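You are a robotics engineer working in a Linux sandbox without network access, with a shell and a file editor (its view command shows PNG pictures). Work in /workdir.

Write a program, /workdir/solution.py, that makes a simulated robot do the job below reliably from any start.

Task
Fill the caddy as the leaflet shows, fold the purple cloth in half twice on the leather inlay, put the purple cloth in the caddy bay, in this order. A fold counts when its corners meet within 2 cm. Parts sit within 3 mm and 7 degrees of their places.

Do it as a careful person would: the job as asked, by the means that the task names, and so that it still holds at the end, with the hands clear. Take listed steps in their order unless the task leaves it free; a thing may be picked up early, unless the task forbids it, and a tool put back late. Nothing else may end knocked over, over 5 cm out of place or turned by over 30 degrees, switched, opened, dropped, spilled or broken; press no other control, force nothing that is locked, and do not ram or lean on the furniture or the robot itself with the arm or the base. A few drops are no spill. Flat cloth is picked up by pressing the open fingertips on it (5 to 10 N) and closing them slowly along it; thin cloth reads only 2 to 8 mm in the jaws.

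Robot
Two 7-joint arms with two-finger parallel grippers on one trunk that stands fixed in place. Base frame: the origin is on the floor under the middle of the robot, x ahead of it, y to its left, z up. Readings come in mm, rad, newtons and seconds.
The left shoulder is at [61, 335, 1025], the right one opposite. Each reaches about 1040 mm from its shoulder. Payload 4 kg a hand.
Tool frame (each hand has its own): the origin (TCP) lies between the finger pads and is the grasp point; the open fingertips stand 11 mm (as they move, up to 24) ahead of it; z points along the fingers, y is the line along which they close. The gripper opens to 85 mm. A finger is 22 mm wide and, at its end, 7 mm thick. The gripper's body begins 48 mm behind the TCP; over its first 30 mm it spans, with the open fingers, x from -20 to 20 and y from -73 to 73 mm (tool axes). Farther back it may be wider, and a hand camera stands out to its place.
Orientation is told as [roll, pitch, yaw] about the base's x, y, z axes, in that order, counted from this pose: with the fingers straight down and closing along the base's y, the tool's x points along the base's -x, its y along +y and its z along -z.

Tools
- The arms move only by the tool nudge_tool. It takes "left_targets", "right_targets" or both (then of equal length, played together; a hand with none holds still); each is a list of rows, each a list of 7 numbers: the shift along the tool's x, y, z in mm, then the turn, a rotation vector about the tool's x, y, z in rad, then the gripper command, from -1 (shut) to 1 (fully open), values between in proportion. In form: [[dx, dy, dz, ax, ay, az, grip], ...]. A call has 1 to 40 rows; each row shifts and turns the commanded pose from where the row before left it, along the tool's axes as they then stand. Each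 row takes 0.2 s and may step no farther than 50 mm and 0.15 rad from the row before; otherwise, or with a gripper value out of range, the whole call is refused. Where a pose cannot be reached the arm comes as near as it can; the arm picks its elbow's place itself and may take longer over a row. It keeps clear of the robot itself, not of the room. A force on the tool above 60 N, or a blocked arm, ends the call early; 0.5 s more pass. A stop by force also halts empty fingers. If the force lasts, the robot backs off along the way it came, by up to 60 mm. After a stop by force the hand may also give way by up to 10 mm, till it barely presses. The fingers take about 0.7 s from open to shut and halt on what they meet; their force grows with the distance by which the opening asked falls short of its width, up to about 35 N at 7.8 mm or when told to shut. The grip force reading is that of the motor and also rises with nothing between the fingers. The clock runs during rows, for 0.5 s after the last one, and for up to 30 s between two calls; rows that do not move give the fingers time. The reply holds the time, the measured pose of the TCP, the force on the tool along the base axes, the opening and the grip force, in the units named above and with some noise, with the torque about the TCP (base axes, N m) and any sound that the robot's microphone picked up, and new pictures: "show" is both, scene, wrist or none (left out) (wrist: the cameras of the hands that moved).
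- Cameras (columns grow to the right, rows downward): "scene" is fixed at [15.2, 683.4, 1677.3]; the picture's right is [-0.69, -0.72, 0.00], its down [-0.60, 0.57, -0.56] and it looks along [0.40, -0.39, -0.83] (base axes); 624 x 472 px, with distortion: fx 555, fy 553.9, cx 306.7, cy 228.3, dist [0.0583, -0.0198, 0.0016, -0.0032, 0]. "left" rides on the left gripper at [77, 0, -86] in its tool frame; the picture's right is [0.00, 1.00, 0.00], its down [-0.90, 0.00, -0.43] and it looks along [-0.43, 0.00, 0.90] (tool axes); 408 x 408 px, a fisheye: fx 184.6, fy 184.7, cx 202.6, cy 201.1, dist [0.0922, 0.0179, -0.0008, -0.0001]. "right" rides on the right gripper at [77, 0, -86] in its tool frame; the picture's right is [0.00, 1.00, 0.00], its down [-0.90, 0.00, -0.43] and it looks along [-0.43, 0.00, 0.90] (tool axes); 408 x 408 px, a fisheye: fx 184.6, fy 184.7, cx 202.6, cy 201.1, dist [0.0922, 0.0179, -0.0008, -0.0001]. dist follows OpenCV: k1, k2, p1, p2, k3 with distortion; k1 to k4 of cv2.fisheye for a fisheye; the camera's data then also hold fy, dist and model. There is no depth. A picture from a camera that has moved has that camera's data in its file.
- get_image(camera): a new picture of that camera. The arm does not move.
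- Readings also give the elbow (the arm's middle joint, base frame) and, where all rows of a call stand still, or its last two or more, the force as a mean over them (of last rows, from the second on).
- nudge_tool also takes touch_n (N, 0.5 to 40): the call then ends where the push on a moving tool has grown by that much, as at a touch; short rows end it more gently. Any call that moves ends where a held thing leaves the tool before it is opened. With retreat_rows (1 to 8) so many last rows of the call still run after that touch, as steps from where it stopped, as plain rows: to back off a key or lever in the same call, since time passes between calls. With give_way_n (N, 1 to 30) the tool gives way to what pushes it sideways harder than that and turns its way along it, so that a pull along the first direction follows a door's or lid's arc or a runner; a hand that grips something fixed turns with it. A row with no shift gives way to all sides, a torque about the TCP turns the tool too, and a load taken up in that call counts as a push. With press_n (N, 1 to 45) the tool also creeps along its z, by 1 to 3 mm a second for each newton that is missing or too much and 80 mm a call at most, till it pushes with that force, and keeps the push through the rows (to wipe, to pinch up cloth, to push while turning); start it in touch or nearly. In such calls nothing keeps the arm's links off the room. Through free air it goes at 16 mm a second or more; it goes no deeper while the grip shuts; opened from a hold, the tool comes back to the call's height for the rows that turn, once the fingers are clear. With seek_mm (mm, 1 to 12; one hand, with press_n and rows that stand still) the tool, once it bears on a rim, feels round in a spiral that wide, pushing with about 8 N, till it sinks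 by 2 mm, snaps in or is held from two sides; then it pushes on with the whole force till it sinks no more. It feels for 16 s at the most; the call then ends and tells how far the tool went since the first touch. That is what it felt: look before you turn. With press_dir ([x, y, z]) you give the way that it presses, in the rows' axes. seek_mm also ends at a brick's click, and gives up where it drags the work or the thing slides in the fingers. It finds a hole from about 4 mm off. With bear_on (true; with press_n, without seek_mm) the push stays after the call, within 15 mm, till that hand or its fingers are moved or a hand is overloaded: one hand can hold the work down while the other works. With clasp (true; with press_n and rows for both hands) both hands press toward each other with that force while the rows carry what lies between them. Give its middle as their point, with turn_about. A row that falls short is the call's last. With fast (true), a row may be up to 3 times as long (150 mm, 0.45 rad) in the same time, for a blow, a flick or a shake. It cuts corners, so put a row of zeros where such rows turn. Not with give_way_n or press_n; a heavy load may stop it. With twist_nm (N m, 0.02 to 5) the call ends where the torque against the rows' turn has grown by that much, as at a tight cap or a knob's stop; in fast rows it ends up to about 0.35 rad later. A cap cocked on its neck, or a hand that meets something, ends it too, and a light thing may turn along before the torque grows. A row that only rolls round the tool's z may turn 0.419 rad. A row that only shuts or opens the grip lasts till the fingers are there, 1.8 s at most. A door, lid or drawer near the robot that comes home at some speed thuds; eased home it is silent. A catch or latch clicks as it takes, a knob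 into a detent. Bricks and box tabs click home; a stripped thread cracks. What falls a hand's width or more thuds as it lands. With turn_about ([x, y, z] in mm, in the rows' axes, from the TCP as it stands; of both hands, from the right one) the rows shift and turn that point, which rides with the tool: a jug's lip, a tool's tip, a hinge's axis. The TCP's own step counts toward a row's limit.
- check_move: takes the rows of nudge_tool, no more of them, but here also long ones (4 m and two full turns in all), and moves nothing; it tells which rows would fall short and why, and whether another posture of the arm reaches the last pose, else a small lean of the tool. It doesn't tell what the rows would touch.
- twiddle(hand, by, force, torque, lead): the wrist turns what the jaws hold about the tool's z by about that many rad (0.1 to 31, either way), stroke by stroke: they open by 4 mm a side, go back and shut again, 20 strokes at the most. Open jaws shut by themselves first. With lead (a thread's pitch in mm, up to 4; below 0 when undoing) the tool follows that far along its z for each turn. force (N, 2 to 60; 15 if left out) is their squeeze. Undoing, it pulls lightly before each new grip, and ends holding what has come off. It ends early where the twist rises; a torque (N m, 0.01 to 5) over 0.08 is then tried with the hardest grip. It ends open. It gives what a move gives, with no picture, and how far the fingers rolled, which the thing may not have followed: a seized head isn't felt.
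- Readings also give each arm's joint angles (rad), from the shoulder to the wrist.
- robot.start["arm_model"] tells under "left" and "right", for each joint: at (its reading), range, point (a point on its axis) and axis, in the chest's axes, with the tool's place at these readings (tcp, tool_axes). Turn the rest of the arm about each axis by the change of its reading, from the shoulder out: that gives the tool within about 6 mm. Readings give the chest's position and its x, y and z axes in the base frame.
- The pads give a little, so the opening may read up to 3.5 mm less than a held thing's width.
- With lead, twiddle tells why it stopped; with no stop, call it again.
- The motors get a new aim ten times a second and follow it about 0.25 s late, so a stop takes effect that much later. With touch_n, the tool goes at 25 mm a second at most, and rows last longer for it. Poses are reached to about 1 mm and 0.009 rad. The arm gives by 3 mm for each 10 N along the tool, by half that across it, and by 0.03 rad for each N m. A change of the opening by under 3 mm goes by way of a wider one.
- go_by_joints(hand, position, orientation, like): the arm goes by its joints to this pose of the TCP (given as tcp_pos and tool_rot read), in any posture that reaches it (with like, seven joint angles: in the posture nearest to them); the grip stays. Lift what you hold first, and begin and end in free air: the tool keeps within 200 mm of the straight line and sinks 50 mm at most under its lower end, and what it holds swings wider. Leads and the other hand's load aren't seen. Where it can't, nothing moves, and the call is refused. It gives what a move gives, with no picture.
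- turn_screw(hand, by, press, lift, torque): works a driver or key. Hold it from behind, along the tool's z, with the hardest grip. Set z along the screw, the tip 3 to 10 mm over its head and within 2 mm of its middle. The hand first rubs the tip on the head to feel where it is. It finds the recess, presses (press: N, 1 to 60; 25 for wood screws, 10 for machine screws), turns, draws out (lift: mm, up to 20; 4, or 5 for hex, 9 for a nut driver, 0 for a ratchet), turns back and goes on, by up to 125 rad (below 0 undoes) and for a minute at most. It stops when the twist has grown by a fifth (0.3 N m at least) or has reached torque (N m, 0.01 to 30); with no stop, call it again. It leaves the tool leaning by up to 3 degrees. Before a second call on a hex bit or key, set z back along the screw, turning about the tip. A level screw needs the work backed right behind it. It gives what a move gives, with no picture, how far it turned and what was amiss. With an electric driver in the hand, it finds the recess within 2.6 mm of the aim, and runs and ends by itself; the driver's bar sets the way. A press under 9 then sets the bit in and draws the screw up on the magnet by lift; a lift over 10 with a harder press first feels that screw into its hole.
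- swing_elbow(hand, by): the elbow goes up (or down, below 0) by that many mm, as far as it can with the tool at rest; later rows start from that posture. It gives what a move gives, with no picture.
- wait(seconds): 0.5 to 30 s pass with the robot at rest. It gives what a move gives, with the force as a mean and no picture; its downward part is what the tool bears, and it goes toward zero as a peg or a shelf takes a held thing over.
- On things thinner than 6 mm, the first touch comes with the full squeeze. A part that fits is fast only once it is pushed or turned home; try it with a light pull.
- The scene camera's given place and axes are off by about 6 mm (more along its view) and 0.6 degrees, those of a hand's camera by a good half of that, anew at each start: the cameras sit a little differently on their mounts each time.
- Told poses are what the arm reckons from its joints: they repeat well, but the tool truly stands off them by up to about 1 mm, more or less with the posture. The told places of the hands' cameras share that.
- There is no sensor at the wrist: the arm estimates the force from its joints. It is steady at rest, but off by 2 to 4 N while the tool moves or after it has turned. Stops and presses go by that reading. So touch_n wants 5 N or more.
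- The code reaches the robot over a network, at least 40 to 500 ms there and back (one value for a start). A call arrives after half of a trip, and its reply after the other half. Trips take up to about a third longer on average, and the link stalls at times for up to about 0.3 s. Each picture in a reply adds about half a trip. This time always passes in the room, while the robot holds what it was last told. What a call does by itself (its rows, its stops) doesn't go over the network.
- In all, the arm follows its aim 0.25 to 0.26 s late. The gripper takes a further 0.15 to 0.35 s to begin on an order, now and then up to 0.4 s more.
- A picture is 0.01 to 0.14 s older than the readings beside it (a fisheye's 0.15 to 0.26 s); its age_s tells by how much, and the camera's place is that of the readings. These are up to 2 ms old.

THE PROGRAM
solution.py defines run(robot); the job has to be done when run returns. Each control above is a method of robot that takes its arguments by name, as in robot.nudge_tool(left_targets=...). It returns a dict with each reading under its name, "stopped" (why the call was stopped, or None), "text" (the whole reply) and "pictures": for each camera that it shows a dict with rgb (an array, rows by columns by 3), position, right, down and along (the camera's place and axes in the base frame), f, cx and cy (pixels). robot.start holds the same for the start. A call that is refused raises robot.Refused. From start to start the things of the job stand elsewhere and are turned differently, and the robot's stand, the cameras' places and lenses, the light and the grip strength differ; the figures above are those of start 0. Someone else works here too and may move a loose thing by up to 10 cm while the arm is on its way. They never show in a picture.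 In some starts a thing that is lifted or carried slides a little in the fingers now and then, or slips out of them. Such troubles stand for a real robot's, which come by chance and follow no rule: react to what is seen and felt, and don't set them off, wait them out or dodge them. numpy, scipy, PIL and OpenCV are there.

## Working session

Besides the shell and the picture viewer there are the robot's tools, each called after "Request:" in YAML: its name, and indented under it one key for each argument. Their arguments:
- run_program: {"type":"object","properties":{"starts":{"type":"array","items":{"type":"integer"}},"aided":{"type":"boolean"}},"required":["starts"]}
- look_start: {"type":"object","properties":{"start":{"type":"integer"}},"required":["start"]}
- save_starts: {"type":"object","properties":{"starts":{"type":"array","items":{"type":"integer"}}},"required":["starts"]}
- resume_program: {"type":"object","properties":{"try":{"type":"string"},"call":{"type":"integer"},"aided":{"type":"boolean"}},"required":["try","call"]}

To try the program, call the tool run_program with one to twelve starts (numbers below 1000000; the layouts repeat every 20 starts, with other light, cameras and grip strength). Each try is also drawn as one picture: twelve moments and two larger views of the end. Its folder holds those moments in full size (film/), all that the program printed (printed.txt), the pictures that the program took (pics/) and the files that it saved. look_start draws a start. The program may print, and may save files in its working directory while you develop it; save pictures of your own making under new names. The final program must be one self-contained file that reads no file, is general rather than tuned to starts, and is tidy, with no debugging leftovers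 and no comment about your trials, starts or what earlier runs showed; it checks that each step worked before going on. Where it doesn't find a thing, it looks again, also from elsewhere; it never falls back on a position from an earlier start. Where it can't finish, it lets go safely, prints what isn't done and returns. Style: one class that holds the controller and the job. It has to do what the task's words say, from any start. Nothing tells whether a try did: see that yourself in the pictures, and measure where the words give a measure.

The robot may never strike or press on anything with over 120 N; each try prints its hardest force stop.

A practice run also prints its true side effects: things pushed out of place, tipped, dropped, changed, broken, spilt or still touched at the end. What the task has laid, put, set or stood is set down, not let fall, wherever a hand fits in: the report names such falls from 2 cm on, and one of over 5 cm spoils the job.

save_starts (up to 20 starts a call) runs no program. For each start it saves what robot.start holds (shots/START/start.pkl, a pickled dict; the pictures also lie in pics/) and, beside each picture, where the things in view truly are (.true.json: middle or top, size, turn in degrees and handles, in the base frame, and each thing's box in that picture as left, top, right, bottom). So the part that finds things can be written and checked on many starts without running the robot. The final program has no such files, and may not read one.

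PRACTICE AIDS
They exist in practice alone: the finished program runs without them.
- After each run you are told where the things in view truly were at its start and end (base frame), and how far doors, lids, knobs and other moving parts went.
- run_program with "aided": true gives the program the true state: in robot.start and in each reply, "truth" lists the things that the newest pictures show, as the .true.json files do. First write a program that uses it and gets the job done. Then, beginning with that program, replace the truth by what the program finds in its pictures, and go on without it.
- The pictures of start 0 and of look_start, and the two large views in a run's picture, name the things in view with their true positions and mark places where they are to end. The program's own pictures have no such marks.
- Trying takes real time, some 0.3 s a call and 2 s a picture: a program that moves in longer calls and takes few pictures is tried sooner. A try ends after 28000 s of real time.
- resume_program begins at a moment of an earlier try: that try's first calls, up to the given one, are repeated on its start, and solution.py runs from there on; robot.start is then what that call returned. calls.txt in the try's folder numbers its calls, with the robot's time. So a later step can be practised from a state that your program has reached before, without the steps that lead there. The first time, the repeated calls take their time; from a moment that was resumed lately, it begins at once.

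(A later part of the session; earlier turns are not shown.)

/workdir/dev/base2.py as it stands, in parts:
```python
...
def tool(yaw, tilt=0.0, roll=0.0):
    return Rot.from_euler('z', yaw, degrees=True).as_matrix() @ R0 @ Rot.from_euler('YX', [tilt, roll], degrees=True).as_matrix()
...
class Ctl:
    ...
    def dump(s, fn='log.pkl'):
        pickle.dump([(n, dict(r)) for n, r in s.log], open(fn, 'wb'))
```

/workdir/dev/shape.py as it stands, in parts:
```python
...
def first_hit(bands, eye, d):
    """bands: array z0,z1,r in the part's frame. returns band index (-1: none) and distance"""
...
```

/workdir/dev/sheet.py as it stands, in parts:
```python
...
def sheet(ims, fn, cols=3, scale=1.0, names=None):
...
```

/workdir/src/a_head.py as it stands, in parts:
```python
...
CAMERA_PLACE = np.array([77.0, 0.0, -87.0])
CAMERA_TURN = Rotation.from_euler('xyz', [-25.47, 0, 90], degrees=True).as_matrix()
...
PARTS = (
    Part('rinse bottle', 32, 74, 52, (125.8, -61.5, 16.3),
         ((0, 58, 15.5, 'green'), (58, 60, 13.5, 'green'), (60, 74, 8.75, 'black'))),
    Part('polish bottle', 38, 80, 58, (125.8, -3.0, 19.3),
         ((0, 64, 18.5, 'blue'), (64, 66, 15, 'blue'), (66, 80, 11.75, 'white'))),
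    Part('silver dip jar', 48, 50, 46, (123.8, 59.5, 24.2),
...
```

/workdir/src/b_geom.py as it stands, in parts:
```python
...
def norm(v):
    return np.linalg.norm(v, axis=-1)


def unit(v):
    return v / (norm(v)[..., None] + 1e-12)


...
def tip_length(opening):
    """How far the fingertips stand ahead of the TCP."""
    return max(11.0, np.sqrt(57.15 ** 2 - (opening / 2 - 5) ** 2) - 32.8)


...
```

```bash
cd /workdir; cat dev/cam.py; cat dev/t2.py; cat dev/shape.py; cat dev/t3.py; cat dev/sheet.py
```

```text
import numpy as np, cv2
class View:
    def __init__(s, pic):
        s.rgb = np.asarray(pic['rgb']); s.pos = np.array(pic['position'], float)
        s.R = np.array([pic['right'], pic['down'], pic['along']], float).T
        s.f = np.array([pic['f'], pic.get('fy', pic['f'])], float); s.c = np.array([pic['cx'], pic['cy']], float)
        s.dist = np.array(pic.get('dist', [0] * 5), float); s.fish = pic.get('model') == 'fisheye'
    def project(s, P):
        q = (np.asarray(P, float) - s.pos) @ s.R
        if s.fish:
            r = np.hypot(q[..., 0], q[..., 1]) + 1e-9; th = np.arctan2(r, q[..., 2]); t2 = th * th; k = s.dist
            d = th * (1 + t2 * (k[0] + t2 * (k[1] + t2 * (k[2] + t2 * k[3]))))
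            return q[..., :2] * (d / r)[..., None] * s.f + s.c
        x, y = q[..., 0] / q[..., 2], q[..., 1] / q[..., 2]; r2 = x * x + y * y; k1, k2, p1, p2, k3 = s.dist
        m = 1 + r2 * (k1 + r2 * (k2 + r2 * k3))
        return np.stack([x * m + 2 * p1 * x * y + p2 * (r2 + 2 * x * x), y * m + p1 * (r2 + 2 * y * y) + 2 * p2 * x * y], -1) * s.f + s.c
    def rays(s, uv):
        m = (np.asarray(uv, float) - s.c) / s.f
        d = np.hypot(m[..., 0], m[..., 1]) + 1e-9; th = d.copy(); k = s.dist
        for _ in range(8):
            t2 = th * th
            th = th - (th * (1 + t2 * (k[0] + t2 * (k[1] + t2 * (k[2] + t2 * k[3])))) - d) / (1 + t2 * (3 * k[0] + t2 * (5 * k[1] + t2 * (7 * k[2] + 9 * t2 * k[3]))))
        q = np.concatenate([m * (np.sin(th) / d)[..., None], np.cos(th)[..., None]], -1)
        return q @ s.R.T
    def on_plane(s, uv, z):
        d = s.rays(uv); return s.pos + d * ((z - s.pos[2]) / d[..., 2])[..., None]
    def ortho(s, x0, x1, y0, y1, z, res):
        """rows: x decreasing, cols: y decreasing"""
        X, Y = np.meshgrid(np.arange(x1, x0, -res), np.arange(y1, y0, -res), indexing='ij')
        uv = s.project(np.stack([X, Y, np.full_like(X, z, dtype=float)], -1)).astype(np.float32)
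        return cv2.remap(s.rgb, uv[..., 0], uv[..., 1], cv2.INTER_CUBIC)
import sys; sys.path.insert(0,'/workdir/dev')
from cam import *; from sheet import sheet; from base import *
from scipy.optimize import least_squares
from scipy.ndimage import map_coordinates
np.set_printoptions(suppress=True,linewidth=170,precision=2)
HO=np.array([[123.7,58.9,24.8],[125.9,-4.6,19.7],[126,-65,16.5],[66.3,65,14.4],[66.3,16.5,12],[66.3,-29,9.8],[66.3,-70.7,7.5]])
def edges(v,cen,z):
    g=v.rgb[...,0].astype(np.float32)*0.6+v.rgb[...,1]*0.4
    # coarse shift
    a=np.linspace(0,2*np.pi,36,endpoint=False); u=np.stack([np.cos(a),np.sin(a)],1)
    def samp(P): 
        uv=v.project(np.concatenate([P,np.full(P.shape[:-1]+(1,),z)],-1)); return map_coordinates(g,[uv[...,1],uv[...,0]],order=1),uv
    best=None
    for dx in np.arange(-8,8.1,1):
        for dy in np.arange(-8,8.1,1):
            C=(HO[:,:2]+cen+[dx,dy])[:,None]
            s=np.mean(samp(C+u*(HO[:,2,None,None]+1.5))[0]-samp(C+u*(HO[:,2,None,None]-1.5))[0])
            if best is None or s>best[0]: best=(s,dx,dy)
    out=[]
    t=np.arange(-4,4.01,0.2)
    for k,h in enumerate(HO):
        P=h[:2]+cen+best[1:]+u[:,None]*(h[2]+t)[None,:,None]
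        pr,uv=samp(P)
        d=np.gradient(cv2.GaussianBlur(pr,(0,0),2.0,sigmaY=0.01),axis=1)
        for i in range(len(u)):
            j=np.argmax(d[i])
            if j<6 or j>len(t)-7: continue
            lo,hi=pr[i,max(0,j-10)],pr[i,min(len(t)-1,j+10)]
            if hi<1.35*lo or hi-lo<20: continue
            w=np.clip(d[i]-0.4*d[i,j],0,None)*(abs(np.arange(len(t))-j)<10)
            out.append([k,*(w@uv[i]/w.sum())])
    return np.array(out)
for st in (0,7,12):
    L=dict(pickle.load(open(f'runs/003_start{st}/log.pkl','rb')))
    cen=np.array(L['truth']['T']['caddy']['centre'][:2])
    D=[]
    for n,r in L.items():
        if not n.startswith('cad'): continue
        v=View(r['pictures']['left']); p=np.array(r['left_tcp_pos']); R=rot_of(r['left_tool_rot'])
        e=edges(v,cen,766.)
        D.append((n,v,p,R,e,v.rays(e[:,1:])@v.R,r))
    print('start',st,[len(d[4]) for d in D])
    M=Rot.from_euler('xyz',[-25.47,0,90],degrees=True).as_matrix()
    for d in D: print(d[0],(d[1].pos-d[2]-d[1].R@M.T@np.array([77,0,-87.])).round(1),end=' ')
    print()
    for mode in ('tcp','cam','camf'):
        def pts(x,d):
            n,v,p,R,e,q,r=d
            Rt=v.R@M.T
            pos=(p+Rt@np.array([77,0,-87.]) if mode=='tcp' else v.pos)+Rt@x[:3]
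            Rc=v.R@Rot.from_rotvec(x[3:6]/100).as_matrix()
            if mode=='camf':
                v2=View(r['pictures']['left']); v2.f=v.f*(1+x[28]/100); v2.c=v.c+x[29:31]; q=v2.rays(e[:,1:])@v.R
            w=q@Rc.T; return pos+w*((x[6]-pos[2])/w[:,2])[:,None]
        def res(x):
            H=x[7:28].reshape(7,3); o=[]
            for d in D:
                k=d[4][:,0].astype(int); P=pts(x,d)
                o.append(np.hypot(*(P[:,:2]-cen-H[k,:2]).T)-H[k,2])
            return np.concatenate(o+[x[28:]*0.01])
        x0=np.concatenate([np.zeros(6),[766],HO.ravel(),[0,0,0]])
        s=least_squares(res,x0,loss='cauchy',f_scale=0.4); x=s.x
        print(mode,'t',x[:3],'r deg',np.degrees(x[3:6]/100),'z',x[6].round(2),'mad',np.median(abs(s.fun)).round(3),x[28:])
        if mode!='camf':
            H=x[7:28].reshape(7,3); sh=[]
            for d in D:
                k=d[4][:,0].astype(int); P=pts(x,d)
                sh.append(least_squares(lambda y:np.hypot(*(P[:,:2]+y-cen-H[k,:2]).T)-H[k,2],[0,0],loss='cauchy',f_scale=0.4).x)
            print(np.array(sh).T)
        if mode=='cam': print(H.T)
import numpy as np, cv2
def unit(v): return v / np.linalg.norm(v, axis=-1, keepdims=True)
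def first_hit(bands, eye, d):
    """bands: array z0,z1,r in the part's frame. returns band index (-1: none) and distance"""
    z0, z1, r = (bands[:, i, None] for i in range(3))
    a = d[:, 0] ** 2 + d[:, 1] ** 2 + 1e-12; b = d[:, :2] @ eye[:2]
    disc = b * b - a * (eye[:2] @ eye[:2] - r * r); root = np.sqrt(np.maximum(disc, 0))
    dz = np.where(abs(d[:, 2]) < 1e-9, 1e-9, d[:, 2]); t0, t1 = (z0 - eye[2]) / dz, (z1 - eye[2]) / dz
    near = np.maximum((-b - root) / a, np.minimum(t0, t1)); far = np.minimum((-b + root) / a, np.maximum(t0, t1))
    near = np.where((disc > 0) & (near < far) & (near > 0), near, np.inf)
    t = near.min(0)
    return np.where(np.isfinite(t), near.argmin(0), -1), t
def outline(bands, cols, base, axis, eye, step=2.0):
    rel = eye - base; h = rel @ axis; e1 = rel - h * axis; rho = np.linalg.norm(e1); e1 = e1 / rho
    F = np.array([e1, np.cross(axis, e1), axis]); E = np.array([rho, 0, h])
    P, T = [], []
    for z0, z1, r in bands:
        a = np.linspace(0, 2 * np.pi, int(2 * np.pi * r / step), endpoint=False)
        for z in (z0, z1):
            P.append(np.c_[r * np.cos(a), r * np.sin(a), np.full(len(a), z)]); T.append(np.c_[-np.sin(a), np.cos(a), 0 * a])
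        if rho > r:
            z = np.arange(z0 + step / 2, z1, step * np.hypot(rho, h) / rho); c = r / rho
            for s in (-1, 1):
                P.append(np.c_[0 * z + r * c, 0 * z + s * r * np.sqrt(1 - c * c), z]); T.append(np.c_[0 * z, 0 * z, 0 * z + 1])
    P, T = np.vstack(P), np.vstack(T)
    N = unit(np.cross(P - E, T) + 1e-9)
    _, t = first_hit(bands, E, unit(P - E))
    lab = np.append(cols, -1)
    A = lab[first_hit(bands, E, unit(P + 0.4 * N - E))[0]]; B = lab[first_hit(bands, E, unit(P - 0.4 * N - E))[0]]
    keep = (A != B) & (t > np.linalg.norm(P - E, axis=1) - 1.0)
    return base + P[keep] @ F, N[keep] @ F, A[keep], B[keep]
import sys; sys.path.insert(0,'/workdir/dev')
from cam import *; from sheet import sheet; from base import *; from shape import *
from scipy.optimize import minimize
np.set_printoptions(suppress=True,linewidth=170,precision=1)
CAL={0:([3.05,-1.48,.99],[-.48,.06,.33]),7:([3.75,2.46,-2.97],[-.07,-.11,.14]),12:([-3.1,1.54,7.21],[-.25,.14,-.12])}
M=Rot.from_euler('xyz',[-25.47,0,90],degrees=True).as_matrix()
def views(st):
    L=dict(pickle.load(open(f'runs/003_start{st}/log.pkl','rb'))); out={}
    for n,r in L.items():
        if n=='truth': continue
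        v=View(r['pictures']['left']); Rt=v.R@M.T
        v.pos=np.array(r['left_tcp_pos'])+Rt@(np.array([77,0,-87.])+CAL[st][0]); v.R=v.R@Rot.from_rotvec(np.radians(CAL[st][1])).as_matrix()
        v.img=cv2.GaussianBlur(v.rgb.astype(np.float32),(0,0),0.6)
        out[n]=v
    return out,L['truth']['T']
PR={'silver dip jar':[(0,36,23),(36,50,24)],'polish bottle':[(0,63,18.5),(63,66,15),(66,80,12)],'rinse bottle':[(0,58,15.5),(58,61,12),(61,74,9)],
'rouge stick':[(0,44,13),(44,58,13.5)],'swab tube':[(0,52,11),(52,64,11.5)],'wax stick':[(0,48,9),(48,60,9.5)],'dusting brush':[(0,36,7),(36,48,7.3),(48,58,8),(58,71,9.3)]}
CO={'silver dip jar':[0,1],'polish bottle':[0,0,1],'rinse bottle':[0,0,1],'rouge stick':[0,1],'swab tube':[0,1],'wax stick':[0,1],'dusting brush':[0,1,2,2]}
def samp(img,uv): return cv2.remap(img,uv[None,:,0].astype(np.float32),uv[None,:,1].astype(np.float32),cv2.INTER_LINEAR)[0]
def esc(v,P,N):
    uv=v.project(P); n=unit(v.project(P+.1*N)-uv)
    return np.sqrt(np.linalg.norm(samp(v.img,uv+n)-samp(v.img,uv-n),axis=1)+4).mean()
if __name__=='__main__':
  V={st:views(st) for st in (0,7,12)}
  Z=np.array([0,0,1.]); ims=[]
  for n in PR:
    B=np.array(PR[n],float); cols=np.array(CO[n]); obs=[]
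    for st,(vs,T) in V.items():
        b=np.array(T[n]['centre'][:2]+[T[n]['foot_top_z'][0]],float)
        use=[v for k,v in vs.items() if np.linalg.norm(v.pos-b)<300 and all(20<u[0]<388 and 20<u[1]<(225 if abs(u[0]-203)>40 else 280) and np.hypot(*(u-203))<190 for u in v.project(b+np.array([[0,0,0],[0,0,B[-1,1]]])))]
        obs.append([b,use,b.copy()])
    def tot(B,o,b=None):
        b=o[0] if b is None else b
        return sum(esc(v,*outline(B,cols,b,Z,v.pos)[:2]) for v in o[1])
    for it in range(2):
        for o in obs:
            ol=[outline(B,cols,o[0],Z,v.pos)[:2] for v in o[1]]
            f=lambda d:-sum(esc(v,P+[d[0],d[1],0],N) for v,(P,N) in zip(o[1],ol))
            r=minimize(f,[0,0],method='Nelder-Mead',options=dict(initial_simplex=[[0,0],[1.5,0],[0,1.5]],xatol=.03)); o[0]=o[0]+[*r.x,0]
        for i in range(len(B)):
            for j in (2,1):
                best=[]
                for d in (np.arange(-1,1.1,.25) if j==2 else np.arange(-2.5,2.6,.5)):
                    C=B.copy(); C[i,j]+=d
                    if j==1 and i+1<len(B): C[i+1,0]=C[i,1]
                    if (C[:,1]<=C[:,0]).any(): continue
                    best.append((sum(tot(C,o) for o in obs),C))
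                B=max(best,key=lambda x:x[0])[1]
    print(n,B.tolist(),[(len(o[1]),(o[0]-o[2])[:2].round(1).tolist()) for o in obs])
    c=[(v,o[0]) for o in obs for v in o[1]]
    c.sort(key=lambda x:-np.hypot(*(x[0].pos-x[1])[:2])/np.linalg.norm(x[0].pos-x[1])**2)
    for v,b in (c[0],c[3]):
        u=v.project(b+[0,0,35]); x0,y0=(u-35).astype(int); im=cv2.resize(np.pad(v.rgb,((40,40),(40,40),(0,0)))[y0+40:y0+110,x0+40:x0+110],None,fx=4,fy=4,interpolation=cv2.INTER_CUBIC)
        for p in v.project(outline(B,cols,b,Z,v.pos,3)[0]): cv2.circle(im,tuple(((p-[x0,y0]+.5)*4-.5).round().astype(int).tolist()),1,(0,255,255),-1)
        ims.append(im)
  sheet(ims,'v/a.png',5)
import sys, pickle, cv2, numpy as np
def sheet(ims, fn, cols=3, scale=1.0, names=None):
    out=[]
    for i,im in enumerate(ims):
        im=np.ascontiguousarray(im)
        if scale!=1: im=cv2.resize(im,None,fx=scale,fy=scale,interpolation=cv2.INTER_CUBIC if scale>1 else cv2.INTER_AREA)
        else: im=im.copy()
        if names: cv2.putText(im,str(names[i]),(4,16),0,0.55,(255,255,0),2)
        out.append(im)
    H=max(o.shape[0] for o in out); W=max(o.shape[1] for o in out)
    out=[np.pad(o,((0,H-o.shape[0]),(0,W-o.shape[1]),(0,0))) for o in out]
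    while len(out)%cols: out.append(np.zeros_like(out[0]))
    cv2.imwrite(fn,np.vstack([np.hstack(out[i:i+cols]) for i in range(0,len(out),cols)])[...,::-1])
if __name__=='__main__':
    L=pickle.load(open(sys.argv[1],'rb'))
    cols=int(sys.argv[2]); sc=float(sys.argv[3]); pats=sys.argv[4:]
    ims=[];names=[]
    for n,r in L:
        if pats and not any(p in n for p in pats): continue
        for c,p in r['pictures'].items(): ims.append(p['rgb']); names.append(n)
    sheet(ims,'/workdir/v/a.png',cols,sc,names)
```

```bash
cd /workdir; python - <<'E'
import pickle,numpy as np,cv2
L=pickle.load(open('runs/027_start4/log.pkl','rb'))
ims=[r['pictures']['left']['rgb'] for t,r in L[:12]]
im=np.vstack([np.hstack(ims[i:i+4]) for i in (0,4,8)])
cv2.imwrite('v/a.png',im[:,:,::-1])
E
```

```text
(no output)
```

View /workdir/v/a.png

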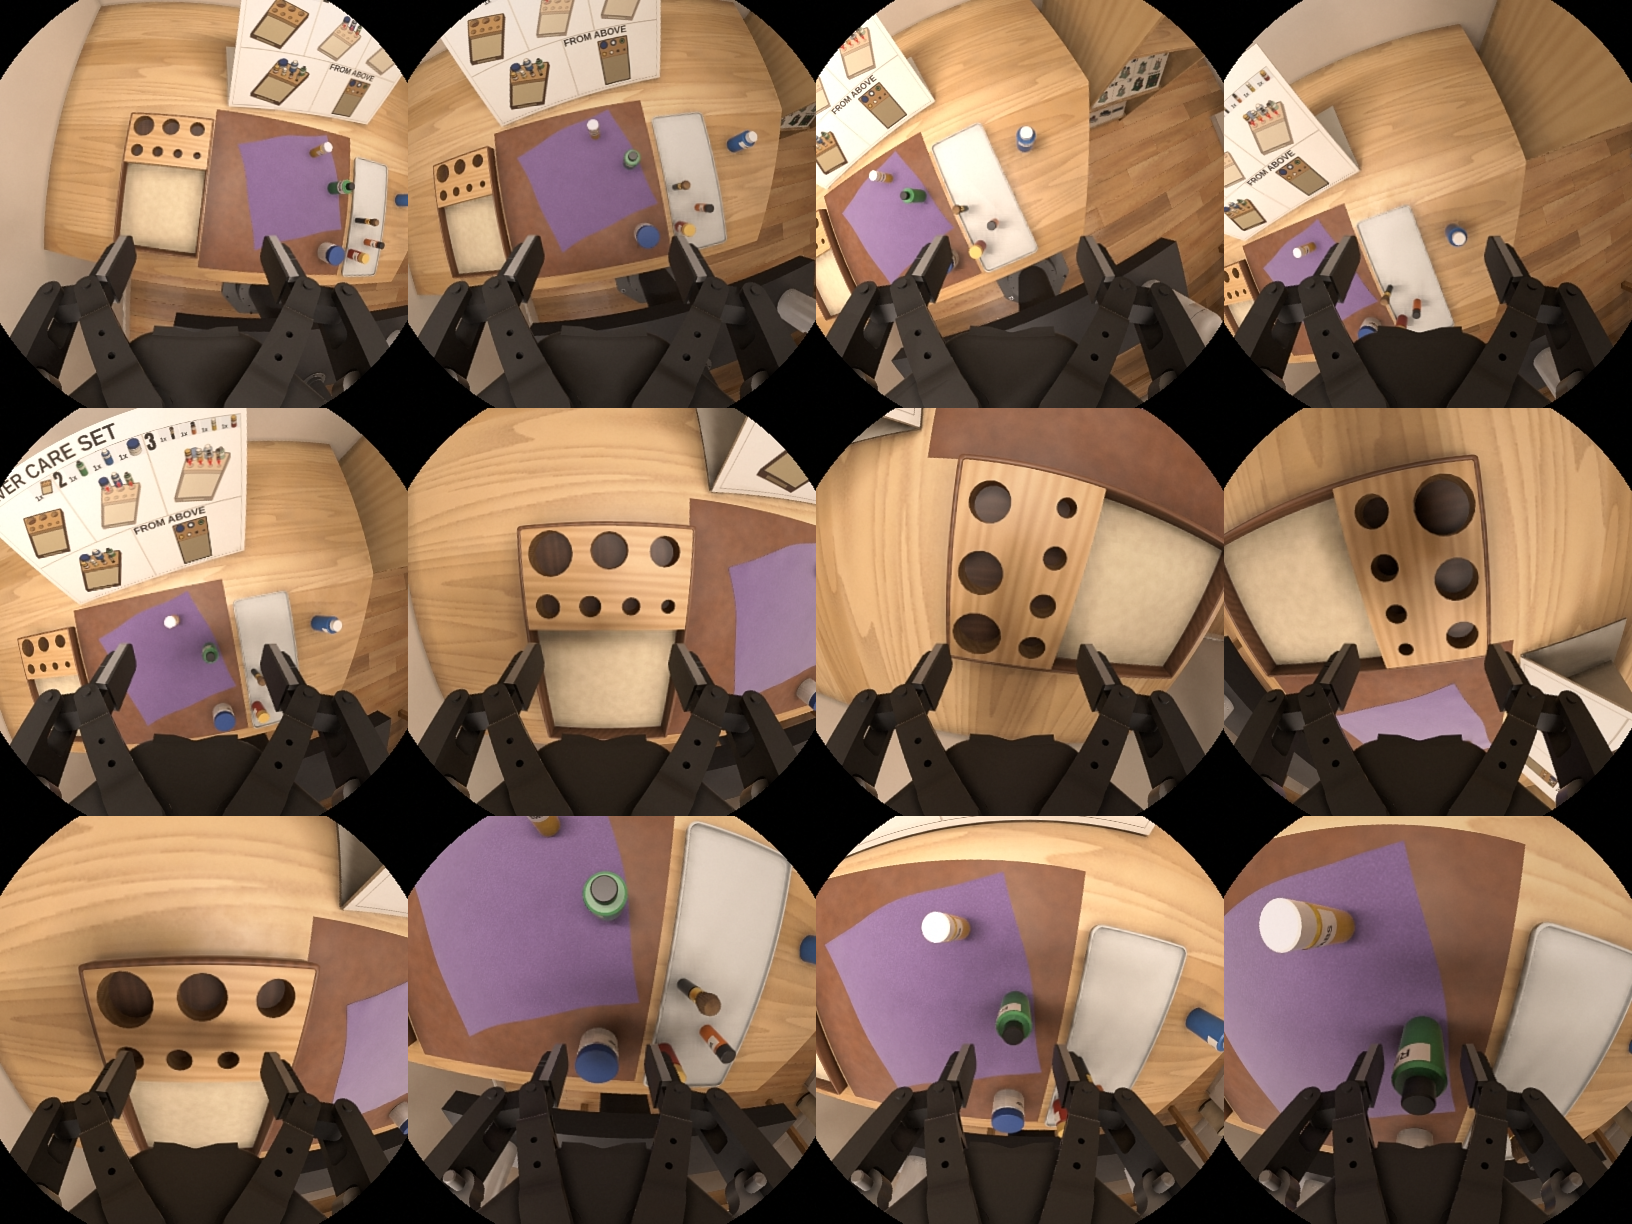

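```bash
cd /workdir; cat > src/c_view.py <<'E'


# ---------------------------------------------------------------- pictures

class View:
    """A picture of a hand camera, with the camera's place corrected by its mount (a shift and a turn)."""

    def __init__(self, reply, hand, mount):
        picture = reply['pictures'][hand]
        self.rgb = cv2.GaussianBlur(np.asarray(picture['rgb'], np.float32), (0, 0), 0.6)
        self.focal = np.array([picture['f'], picture['fy']])
        self.centre = np.array([picture['cx'], picture['cy']])
        self.lens = np.r_[picture['dist'][3::-1], 1.0]
        self.told = np.array([picture['right'], picture['down'], picture['along']]).T
        self.tcp, self.tool = np.array(reply[hand + '_tcp_pos']), self.told @ CAMERA_TURN.T
        self.remount(mount)
        self.clear = self.clear_part(reply[hand + '_grip_width'])

    def remount(self, mount):
        self.place = self.tcp + self.tool @ (CAMERA_PLACE + mount[:3])
        self.axes = self.told @ Rotation.from_rotvec(mount[3:6], degrees=True).as_matrix()

    def project(self, points):
        q = (points - self.place) @ self.axes
        aside = norm(q[..., :2]) + 1e-9
        angle = np.arctan2(aside, q[..., 2])
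        return q[..., :2] * (angle * np.polyval(self.lens, angle ** 2) / aside)[..., None] * self.focal + self.centre

    def rays(self, pixels):
        flat = (pixels - self.centre) / self.focal
        angles = np.linspace(0, 1.6, 800)
        angle = np.interp(norm(flat), angles * np.polyval(self.lens, angles ** 2), angles)[..., None]
        return np.concatenate([unit(flat) * np.sin(angle), np.cos(angle)], -1) @ self.axes.T

    def on_level(self, pixels, z):
        rays = self.rays(pixels)
        return self.place + rays * ((z - self.place[2]) / np.minimum(rays[..., 2:], -1e-3))

    def clear_part(self, opening):
        """1 where the picture shows the room, 0 on the hand and outside the lens."""
        mask = np.zeros(self.rgb.shape[:2], np.uint8)
        cv2.circle(mask, tuple(map(int, self.centre)), int(1.12 * self.focal[0]), 1, -1)
        tip, half = tip_length(opening), opening / 2
        cuts = [(13, half - 2, half + 10, tip + 2), (14, half - 2, half + 17, tip - 30),
                (21, 0.8 * half - 4, half + 33, tip - 44), (22, 10, 76, -60), (40, 0, 76, -58), (40, 0, 76, -130)]
        for side, pair in product((-1, 1), zip(cuts, cuts[1:])):
            corners = np.array([(x, side * y, z) for wide, *ys, z in pair for x in (-wide, wide) for y in ys])
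            pixels = self.project(self.tcp + corners @ self.tool.T)
            cv2.fillConvexPoly(mask, cv2.convexHull(pixels.astype(np.int32)), 0)
        return mask.astype(np.float32)


def sample(image, pixels):
    """The image's values at the pixels, 0 outside it."""
    flat = np.asarray(pixels, np.float32).reshape(-1, 2)
    padded = np.pad(flat, ((0, -len(flat) % 512 or 512), (0, 0))).reshape(-1, 512, 2)
    values = cv2.remap(image, padded, None, cv2.INTER_LINEAR).reshape(-1, *image.shape[2:])
    return values[:len(flat)].reshape(*pixels.shape[:-1], *image.shape[2:])
E
cat > dev/lib.py <<'E'
import sys,pickle,glob,os,time
sys.path.insert(0,'/workdir/dev')
exec(''.join(open(f).read() for f in sorted(glob.glob('/workdir/src/[abc]_*.py'))))
from sheet import sheet
np.set_printoptions(suppress=True,precision=2,linewidth=200)
RUNS=['026_start1']+['027_start%d'%i for i in (2,3,4,5,6,8,9,10)]
def load(r): return pickle.load(open('/workdir/runs/%s/log.pkl'%r,'rb'))
def tfoot(T,n): return np.array(T[n]['centre'][:2]+[T[n]['foot_top_z'][0]],float)
E
cat > dev/t4.py <<'E'
from lib import *
ims=[]
for run,tag in zip(RUNS,['sv1','sv1','sv1','rinse bottle:down','sv1','sv1','silver dip jar:lift','wax stick:near','sv1']):
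    r=dict(load(run))[tag]; v=View(r,'left',np.zeros(6))
    im=np.array(r['pictures']['left']['rgb']); c=cv2.findContours(v.clear.astype(np.uint8),cv2.RETR_LIST,cv2.CHAIN_APPROX_NONE)[0]
    cv2.drawContours(im,c,-1,(0,255,255),1); ims.append(im)
sheet(ims,'/workdir/v/a.png',3)
E
python dev/t4.py
```

```text
(no output)
```

View /workdir/v/a.png

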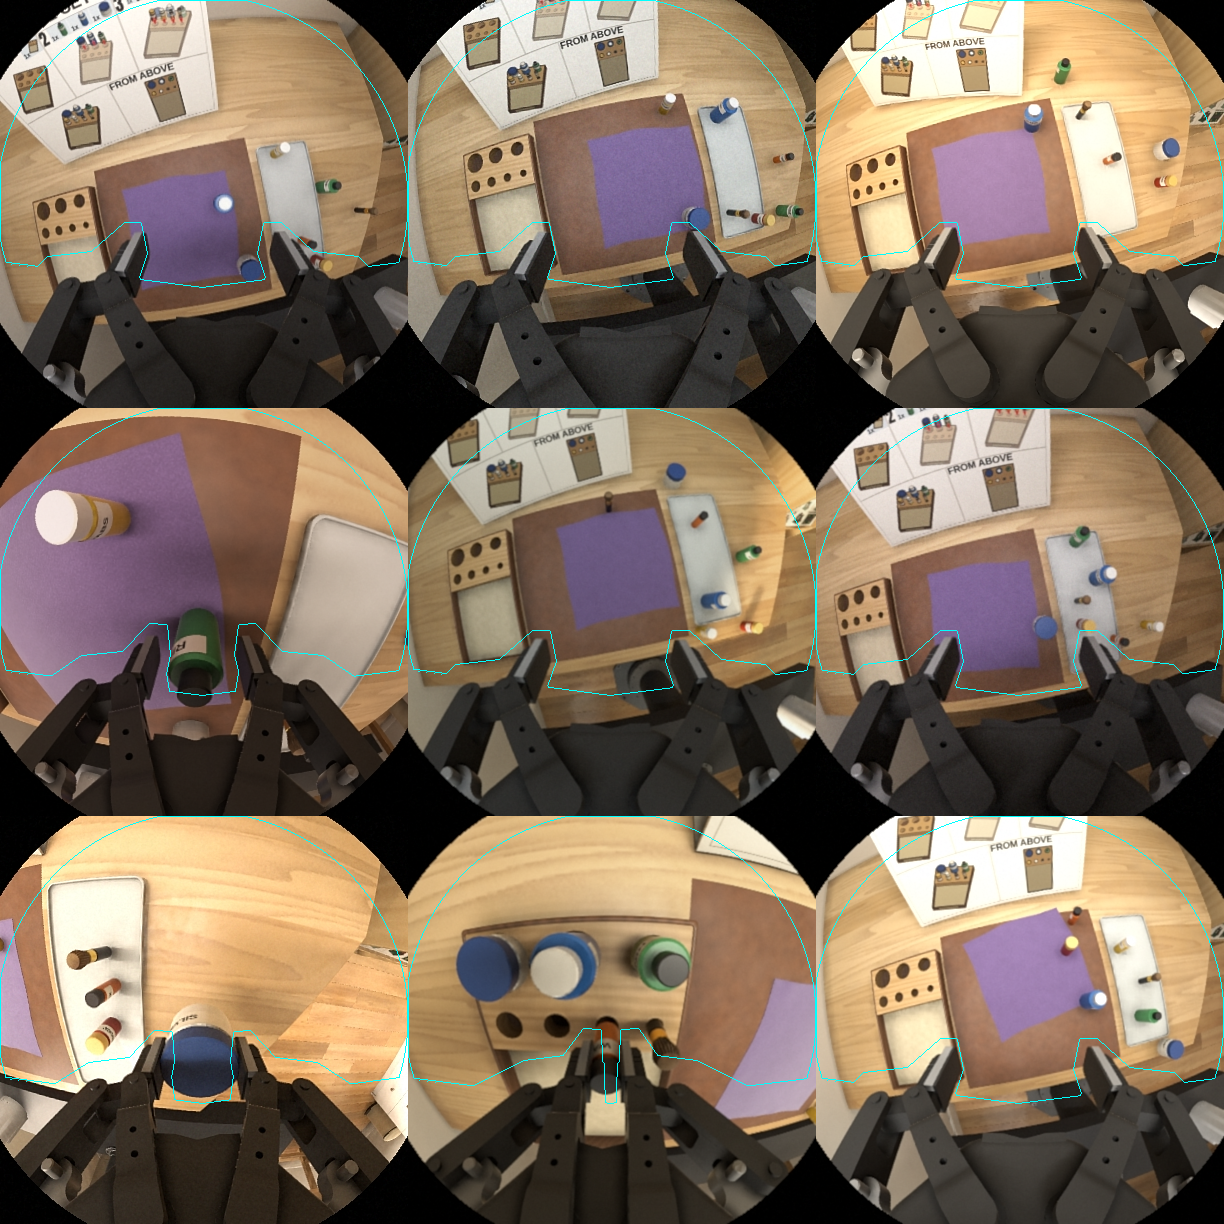

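```bash
cd /workdir; python - <<'E'
s=open('src/c_view.py').read()
a=s.index("        cuts = ["); b=s.index("        for side, pair")
s=s[:a]+"""        cuts = [(12, half - 1, half + 9, tip + 1), (12, half - 1, half + 14, tip - 36),
                (20, 0.8 * half - 3, half + 24, tip - 48), (21, 12, 68, -70), (32, 0, 60, -72), (40, 0, 60, -130)]
"""+s[b:]
s=s.replace("1.12 * self.focal[0]","1.18 * self.focal[0]")
open('src/c_view.py','w').write(s)
E
python dev/t4.py
cat > dev/t5.py <<'E'
from lib import *
from shape import first_hit
import collections
D=collections.defaultdict(list)
for ri,run in enumerate(RUNS):
    L=load(run); T0=L[5][1]['T']
    ic=np.array(T0['leather inlay']['top'])
    for tag,r in L:
        if not (tag.startswith('sv') or tag.endswith((':top',':hover'))): continue
        v=View(r,'left',np.zeros(6)); T=r['T'] if not tag.startswith('sv') else T0
        ok=v.clear>0
        ref=np.percentile(v.rgb[ok].mean(1),70)
        def add(k,px):
            if len(px)>2: D[k].append((ri,tag.startswith('sv'),ref,*np.median(px,0)))
        def area(k,P):
            uv=v.project(P); m=sample(v.clear,uv)>.99; add(k,sample(v.rgb,uv)[m])
        g=np.stack(np.meshgrid(np.linspace(-1,1,15),np.linspace(-1,1,15),[0]),-1).reshape(-1,3)
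        area('cloth',np.array(T0['purple cloth']['centre'])+g*80)
        area('leather',ic+[0,160,0]+g*[170,15,0]); area('wood',ic+[100,-430,0]+g*[150,60,0])
        if 'grey goods tray' in T: area('tray',np.array(T['grey goods tray']['centre'])+g*[140,45,0])
        for p in PARTS:
            if p.name not in T: continue
            b=tfoot(T,p.name)
            if b[1]>300: continue
            c=v.project(b+[0,0,35]); uv=c+np.stack(np.meshgrid(np.arange(-50,51.),np.arange(-50,51.)),-1).reshape(-1,2)
            uv=uv[sample(v.clear,uv)>.99]
            if len(uv)<100: continue
            d=v.rays(uv); B=np.array([x[:3] for x in p.bands],float)
            i,t=first_hit(B,v.place-b,d); B2=B.copy(); B2[:,2]*=.6; i2,_=first_hit(B2,v.place-b,d)
            h=(v.place-b)[2]+d[:,2]*np.where(np.isfinite(t),t,0); px=sample(v.rgb,uv)
            for k,bd in enumerate(p.bands):
                add(p.name[:5]+' '+bd[3],px[(i==k)&(i2>=0)&(h>bd[0]+3)&(h<bd[1]-3)])
            add(p.name[:5]+' top',px[(i2==len(B)-1)&(h>p.height-.1)])
pickle.dump(dict(D),open('/workdir/v/col.pkl','wb'))
wood={ri:np.median([np.log(np.array(x[3:])+4)-np.log(np.array(x[3:])+4).mean() for x in D['wood'] if x[0]==ri],0) for ri in range(len(RUNS))}
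print(np.array(list(wood.values())).T)
for k,x in D.items():
    x=np.array(x); l=np.log(x[:,3:]+4); 
    f=np.c_[l[:,0]-l[:,1],l[:,2]-l[:,1],l.mean(1)-np.log(x[:,2])]
    print('%-14s'%k,len(x),'rgb',np.median(x[:,3:],0).round(),*[np.percentile(f[:,i],[5,50,95]) for i in range(3)])
E
python dev/t5.py
```

```text
[[ 0.24  0.2   0.3   0.31  0.26  0.25  0.3   0.27  0.25]
 [ 0.03  0.04  0.05  0.03  0.06  0.03  0.05  0.06  0.05]
 [-0.27 -0.24 -0.35 -0.34 -0.32 -0.28 -0.35 -0.33 -0.3 ]]
cloth          159 rgb [152. 124. 163.] [0.12 0.18 0.27] [0.14 0.26 0.36] [-0.41 -0.13  0.01]
leather        100 rgb [142.  98.  73.] [0.27 0.35 0.41] [-0.34 -0.26 -0.18] [-0.68 -0.51 -0.35]
wood           169 rgb [205. 164. 114.] [0.17 0.21 0.28] [-0.42 -0.36 -0.26] [-0.24 -0.06  0.09]
tray           179 rgb [216. 211. 197.] [-0.02  0.02  0.09] [-0.12 -0.06 -0.01] [0.01 0.23 0.4 ]
rinse green    42 rgb [ 84. 107.  66.] [-0.39 -0.23  0.06] [-0.61 -0.39 -0.17] [-0.96 -0.68 -0.22]
rinse black    50 rgb [57. 73. 51.] [-0.43 -0.2   0.06] [-0.48 -0.31 -0.09] [-1.48 -0.99 -0.19]
polis blue     58 rgb [ 60.  75. 102.] [-0.35 -0.16  0.1 ] [-0.02  0.25  0.44] [-1.13 -0.71 -0.29]
polis white    60 rgb [156. 151. 156.] [-0.16  0.02  0.11] [-0.13  0.02  0.25] [-0.44 -0.1   0.24]
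polis top      61 rgb [248. 248. 239.] [-0.    0.01  0.11] [-0.14 -0.02  0.  ] [-0.3   0.33  0.55]
dusti black    90 rgb [71. 62. 53.] [-0.01  0.1   0.28] [-0.39 -0.12  0.  ] [-1.59 -0.95 -0.22]
wax s orange   100 rgb [148.  97.  74.] [0.16 0.38 0.59] [-0.66 -0.33 -0.14] [-0.92 -0.43 -0.14]
wax s black    93 rgb [79. 58. 49.] [0.04 0.16 0.46] [-0.38 -0.16 -0.04] [-1.46 -0.95 -0.22]
wax s top      103 rgb [79. 72. 65.] [-0.03  0.08  0.2 ] [-0.29 -0.09  0.01] [-1.51 -0.78 -0.24]
swab  ochre    106 rgb [142. 109.  63.] [0.12 0.21 0.37] [-1.03 -0.41 -0.11] [-1.67 -0.52 -0.07]
swab  white    77 rgb [179. 163. 139.] [0.04 0.1  0.24] [-0.36 -0.14 -0.05] [-1.46 -0.06  0.28]
swab  top      75 rgb [243. 237. 231.] [-0.    0.02  0.15] [-0.19 -0.03 -0.  ] [-0.93  0.32  0.51]
rouge red      115 rgb [121.  67.  59.] [0.17 0.49 0.9 ] [-0.51 -0.19 -0.01] [-1.21 -0.71 -0.13]
rouge yellow   112 rgb [155. 122.  71.] [0.14 0.26 0.45] [-0.73 -0.5  -0.07] [-0.93 -0.37 -0.05]
rouge top      112 rgb [232. 190. 108.] [0.03 0.18 0.25] [-0.65 -0.53 -0.24] [-1.18  0.    0.3 ]
rinse top      50 rgb [80. 72. 59.] [-0.18  0.03  0.18] [-0.37 -0.12  0.01] [-1.41 -0.86 -0.23]
silve white    64 rgb [138. 122. 116.] [0.05 0.11 0.19] [-0.2  -0.12  0.07] [-0.66 -0.29  0.05]
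silve navy     60 rgb [73. 73. 91.] [-0.2  -0.03  0.13] [-0.11  0.19  0.48] [-1.12 -0.75 -0.24]
silve top      71 rgb [ 72.  90. 135.] [-0.31 -0.19 -0.06] [0.16 0.37 0.49] [-0.92 -0.51  0.11]
dusti gold     84 rgb [135. 107.  68.] [0.03 0.2  0.37] [-0.76 -0.46 -0.06] [-1.35 -0.45 -0.19]
dusti brown    142 rgb [95. 72. 45.] [0.12 0.27 0.35] [-0.66 -0.38 -0.19] [-1.27 -0.85 -0.32]
dusti top      78 rgb [133. 104.  77.] [0.17 0.24 0.35] [-0.41 -0.31 -0.22] [-1.35 -0.45 -0.2 ]
```

```bash
cd /workdir; cat > dev/slides.py <<'E'
import sys,re,glob,numpy as np
for f in sys.argv[1:]:
    name=None;first=None
    for l in open(f+'/notes.txt'):
        if not l.startswith(' ') and 'pose' in l: name=l.split('[')[0]+l.split('pose')[1][:14]
        m=re.match(r'\s+(shut|lift|over|near) \S+ \[(.*?)\] tilt (\d+) w (\S+) (\S+)',l)
        if m:
            v=np.array(m[2].split(),float)
            if m[1]=='shut': prev=v; pt=int(m[3])
            elif (np.abs(v-prev).max()>1.6 or abs(int(m[3])-pt)>1) and float(m[4])>5: print(f[-8:],name,m[1],(v-prev).round(1),'tilt',pt,m[3],'w',m[4],'F',m[5])
            prev=v; pt=int(m[3])
E
python dev/slides.py runs/026* runs/027*
```

```text
7_start2 wax stick  [-25.2  30. ] over [-0.9  0.   0.8] tilt 1 4 w 18.5 F 39.0
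7_start3 wax stick  [4.8 0. ] str over [-0.4  1.8  0.4] tilt 1 0 w 18.7 F 35.9
7_start5 silver dip jar  [-13.5  40. ] lift [-3.6  0.8  1.4] tilt 0 3 w 46.9 F 21.4
7_start5 dusting brush  [-2.9 10. ] s over [ 0.9 -0.5 -2.8] tilt 0 4 w 17.5 F 21.6
```

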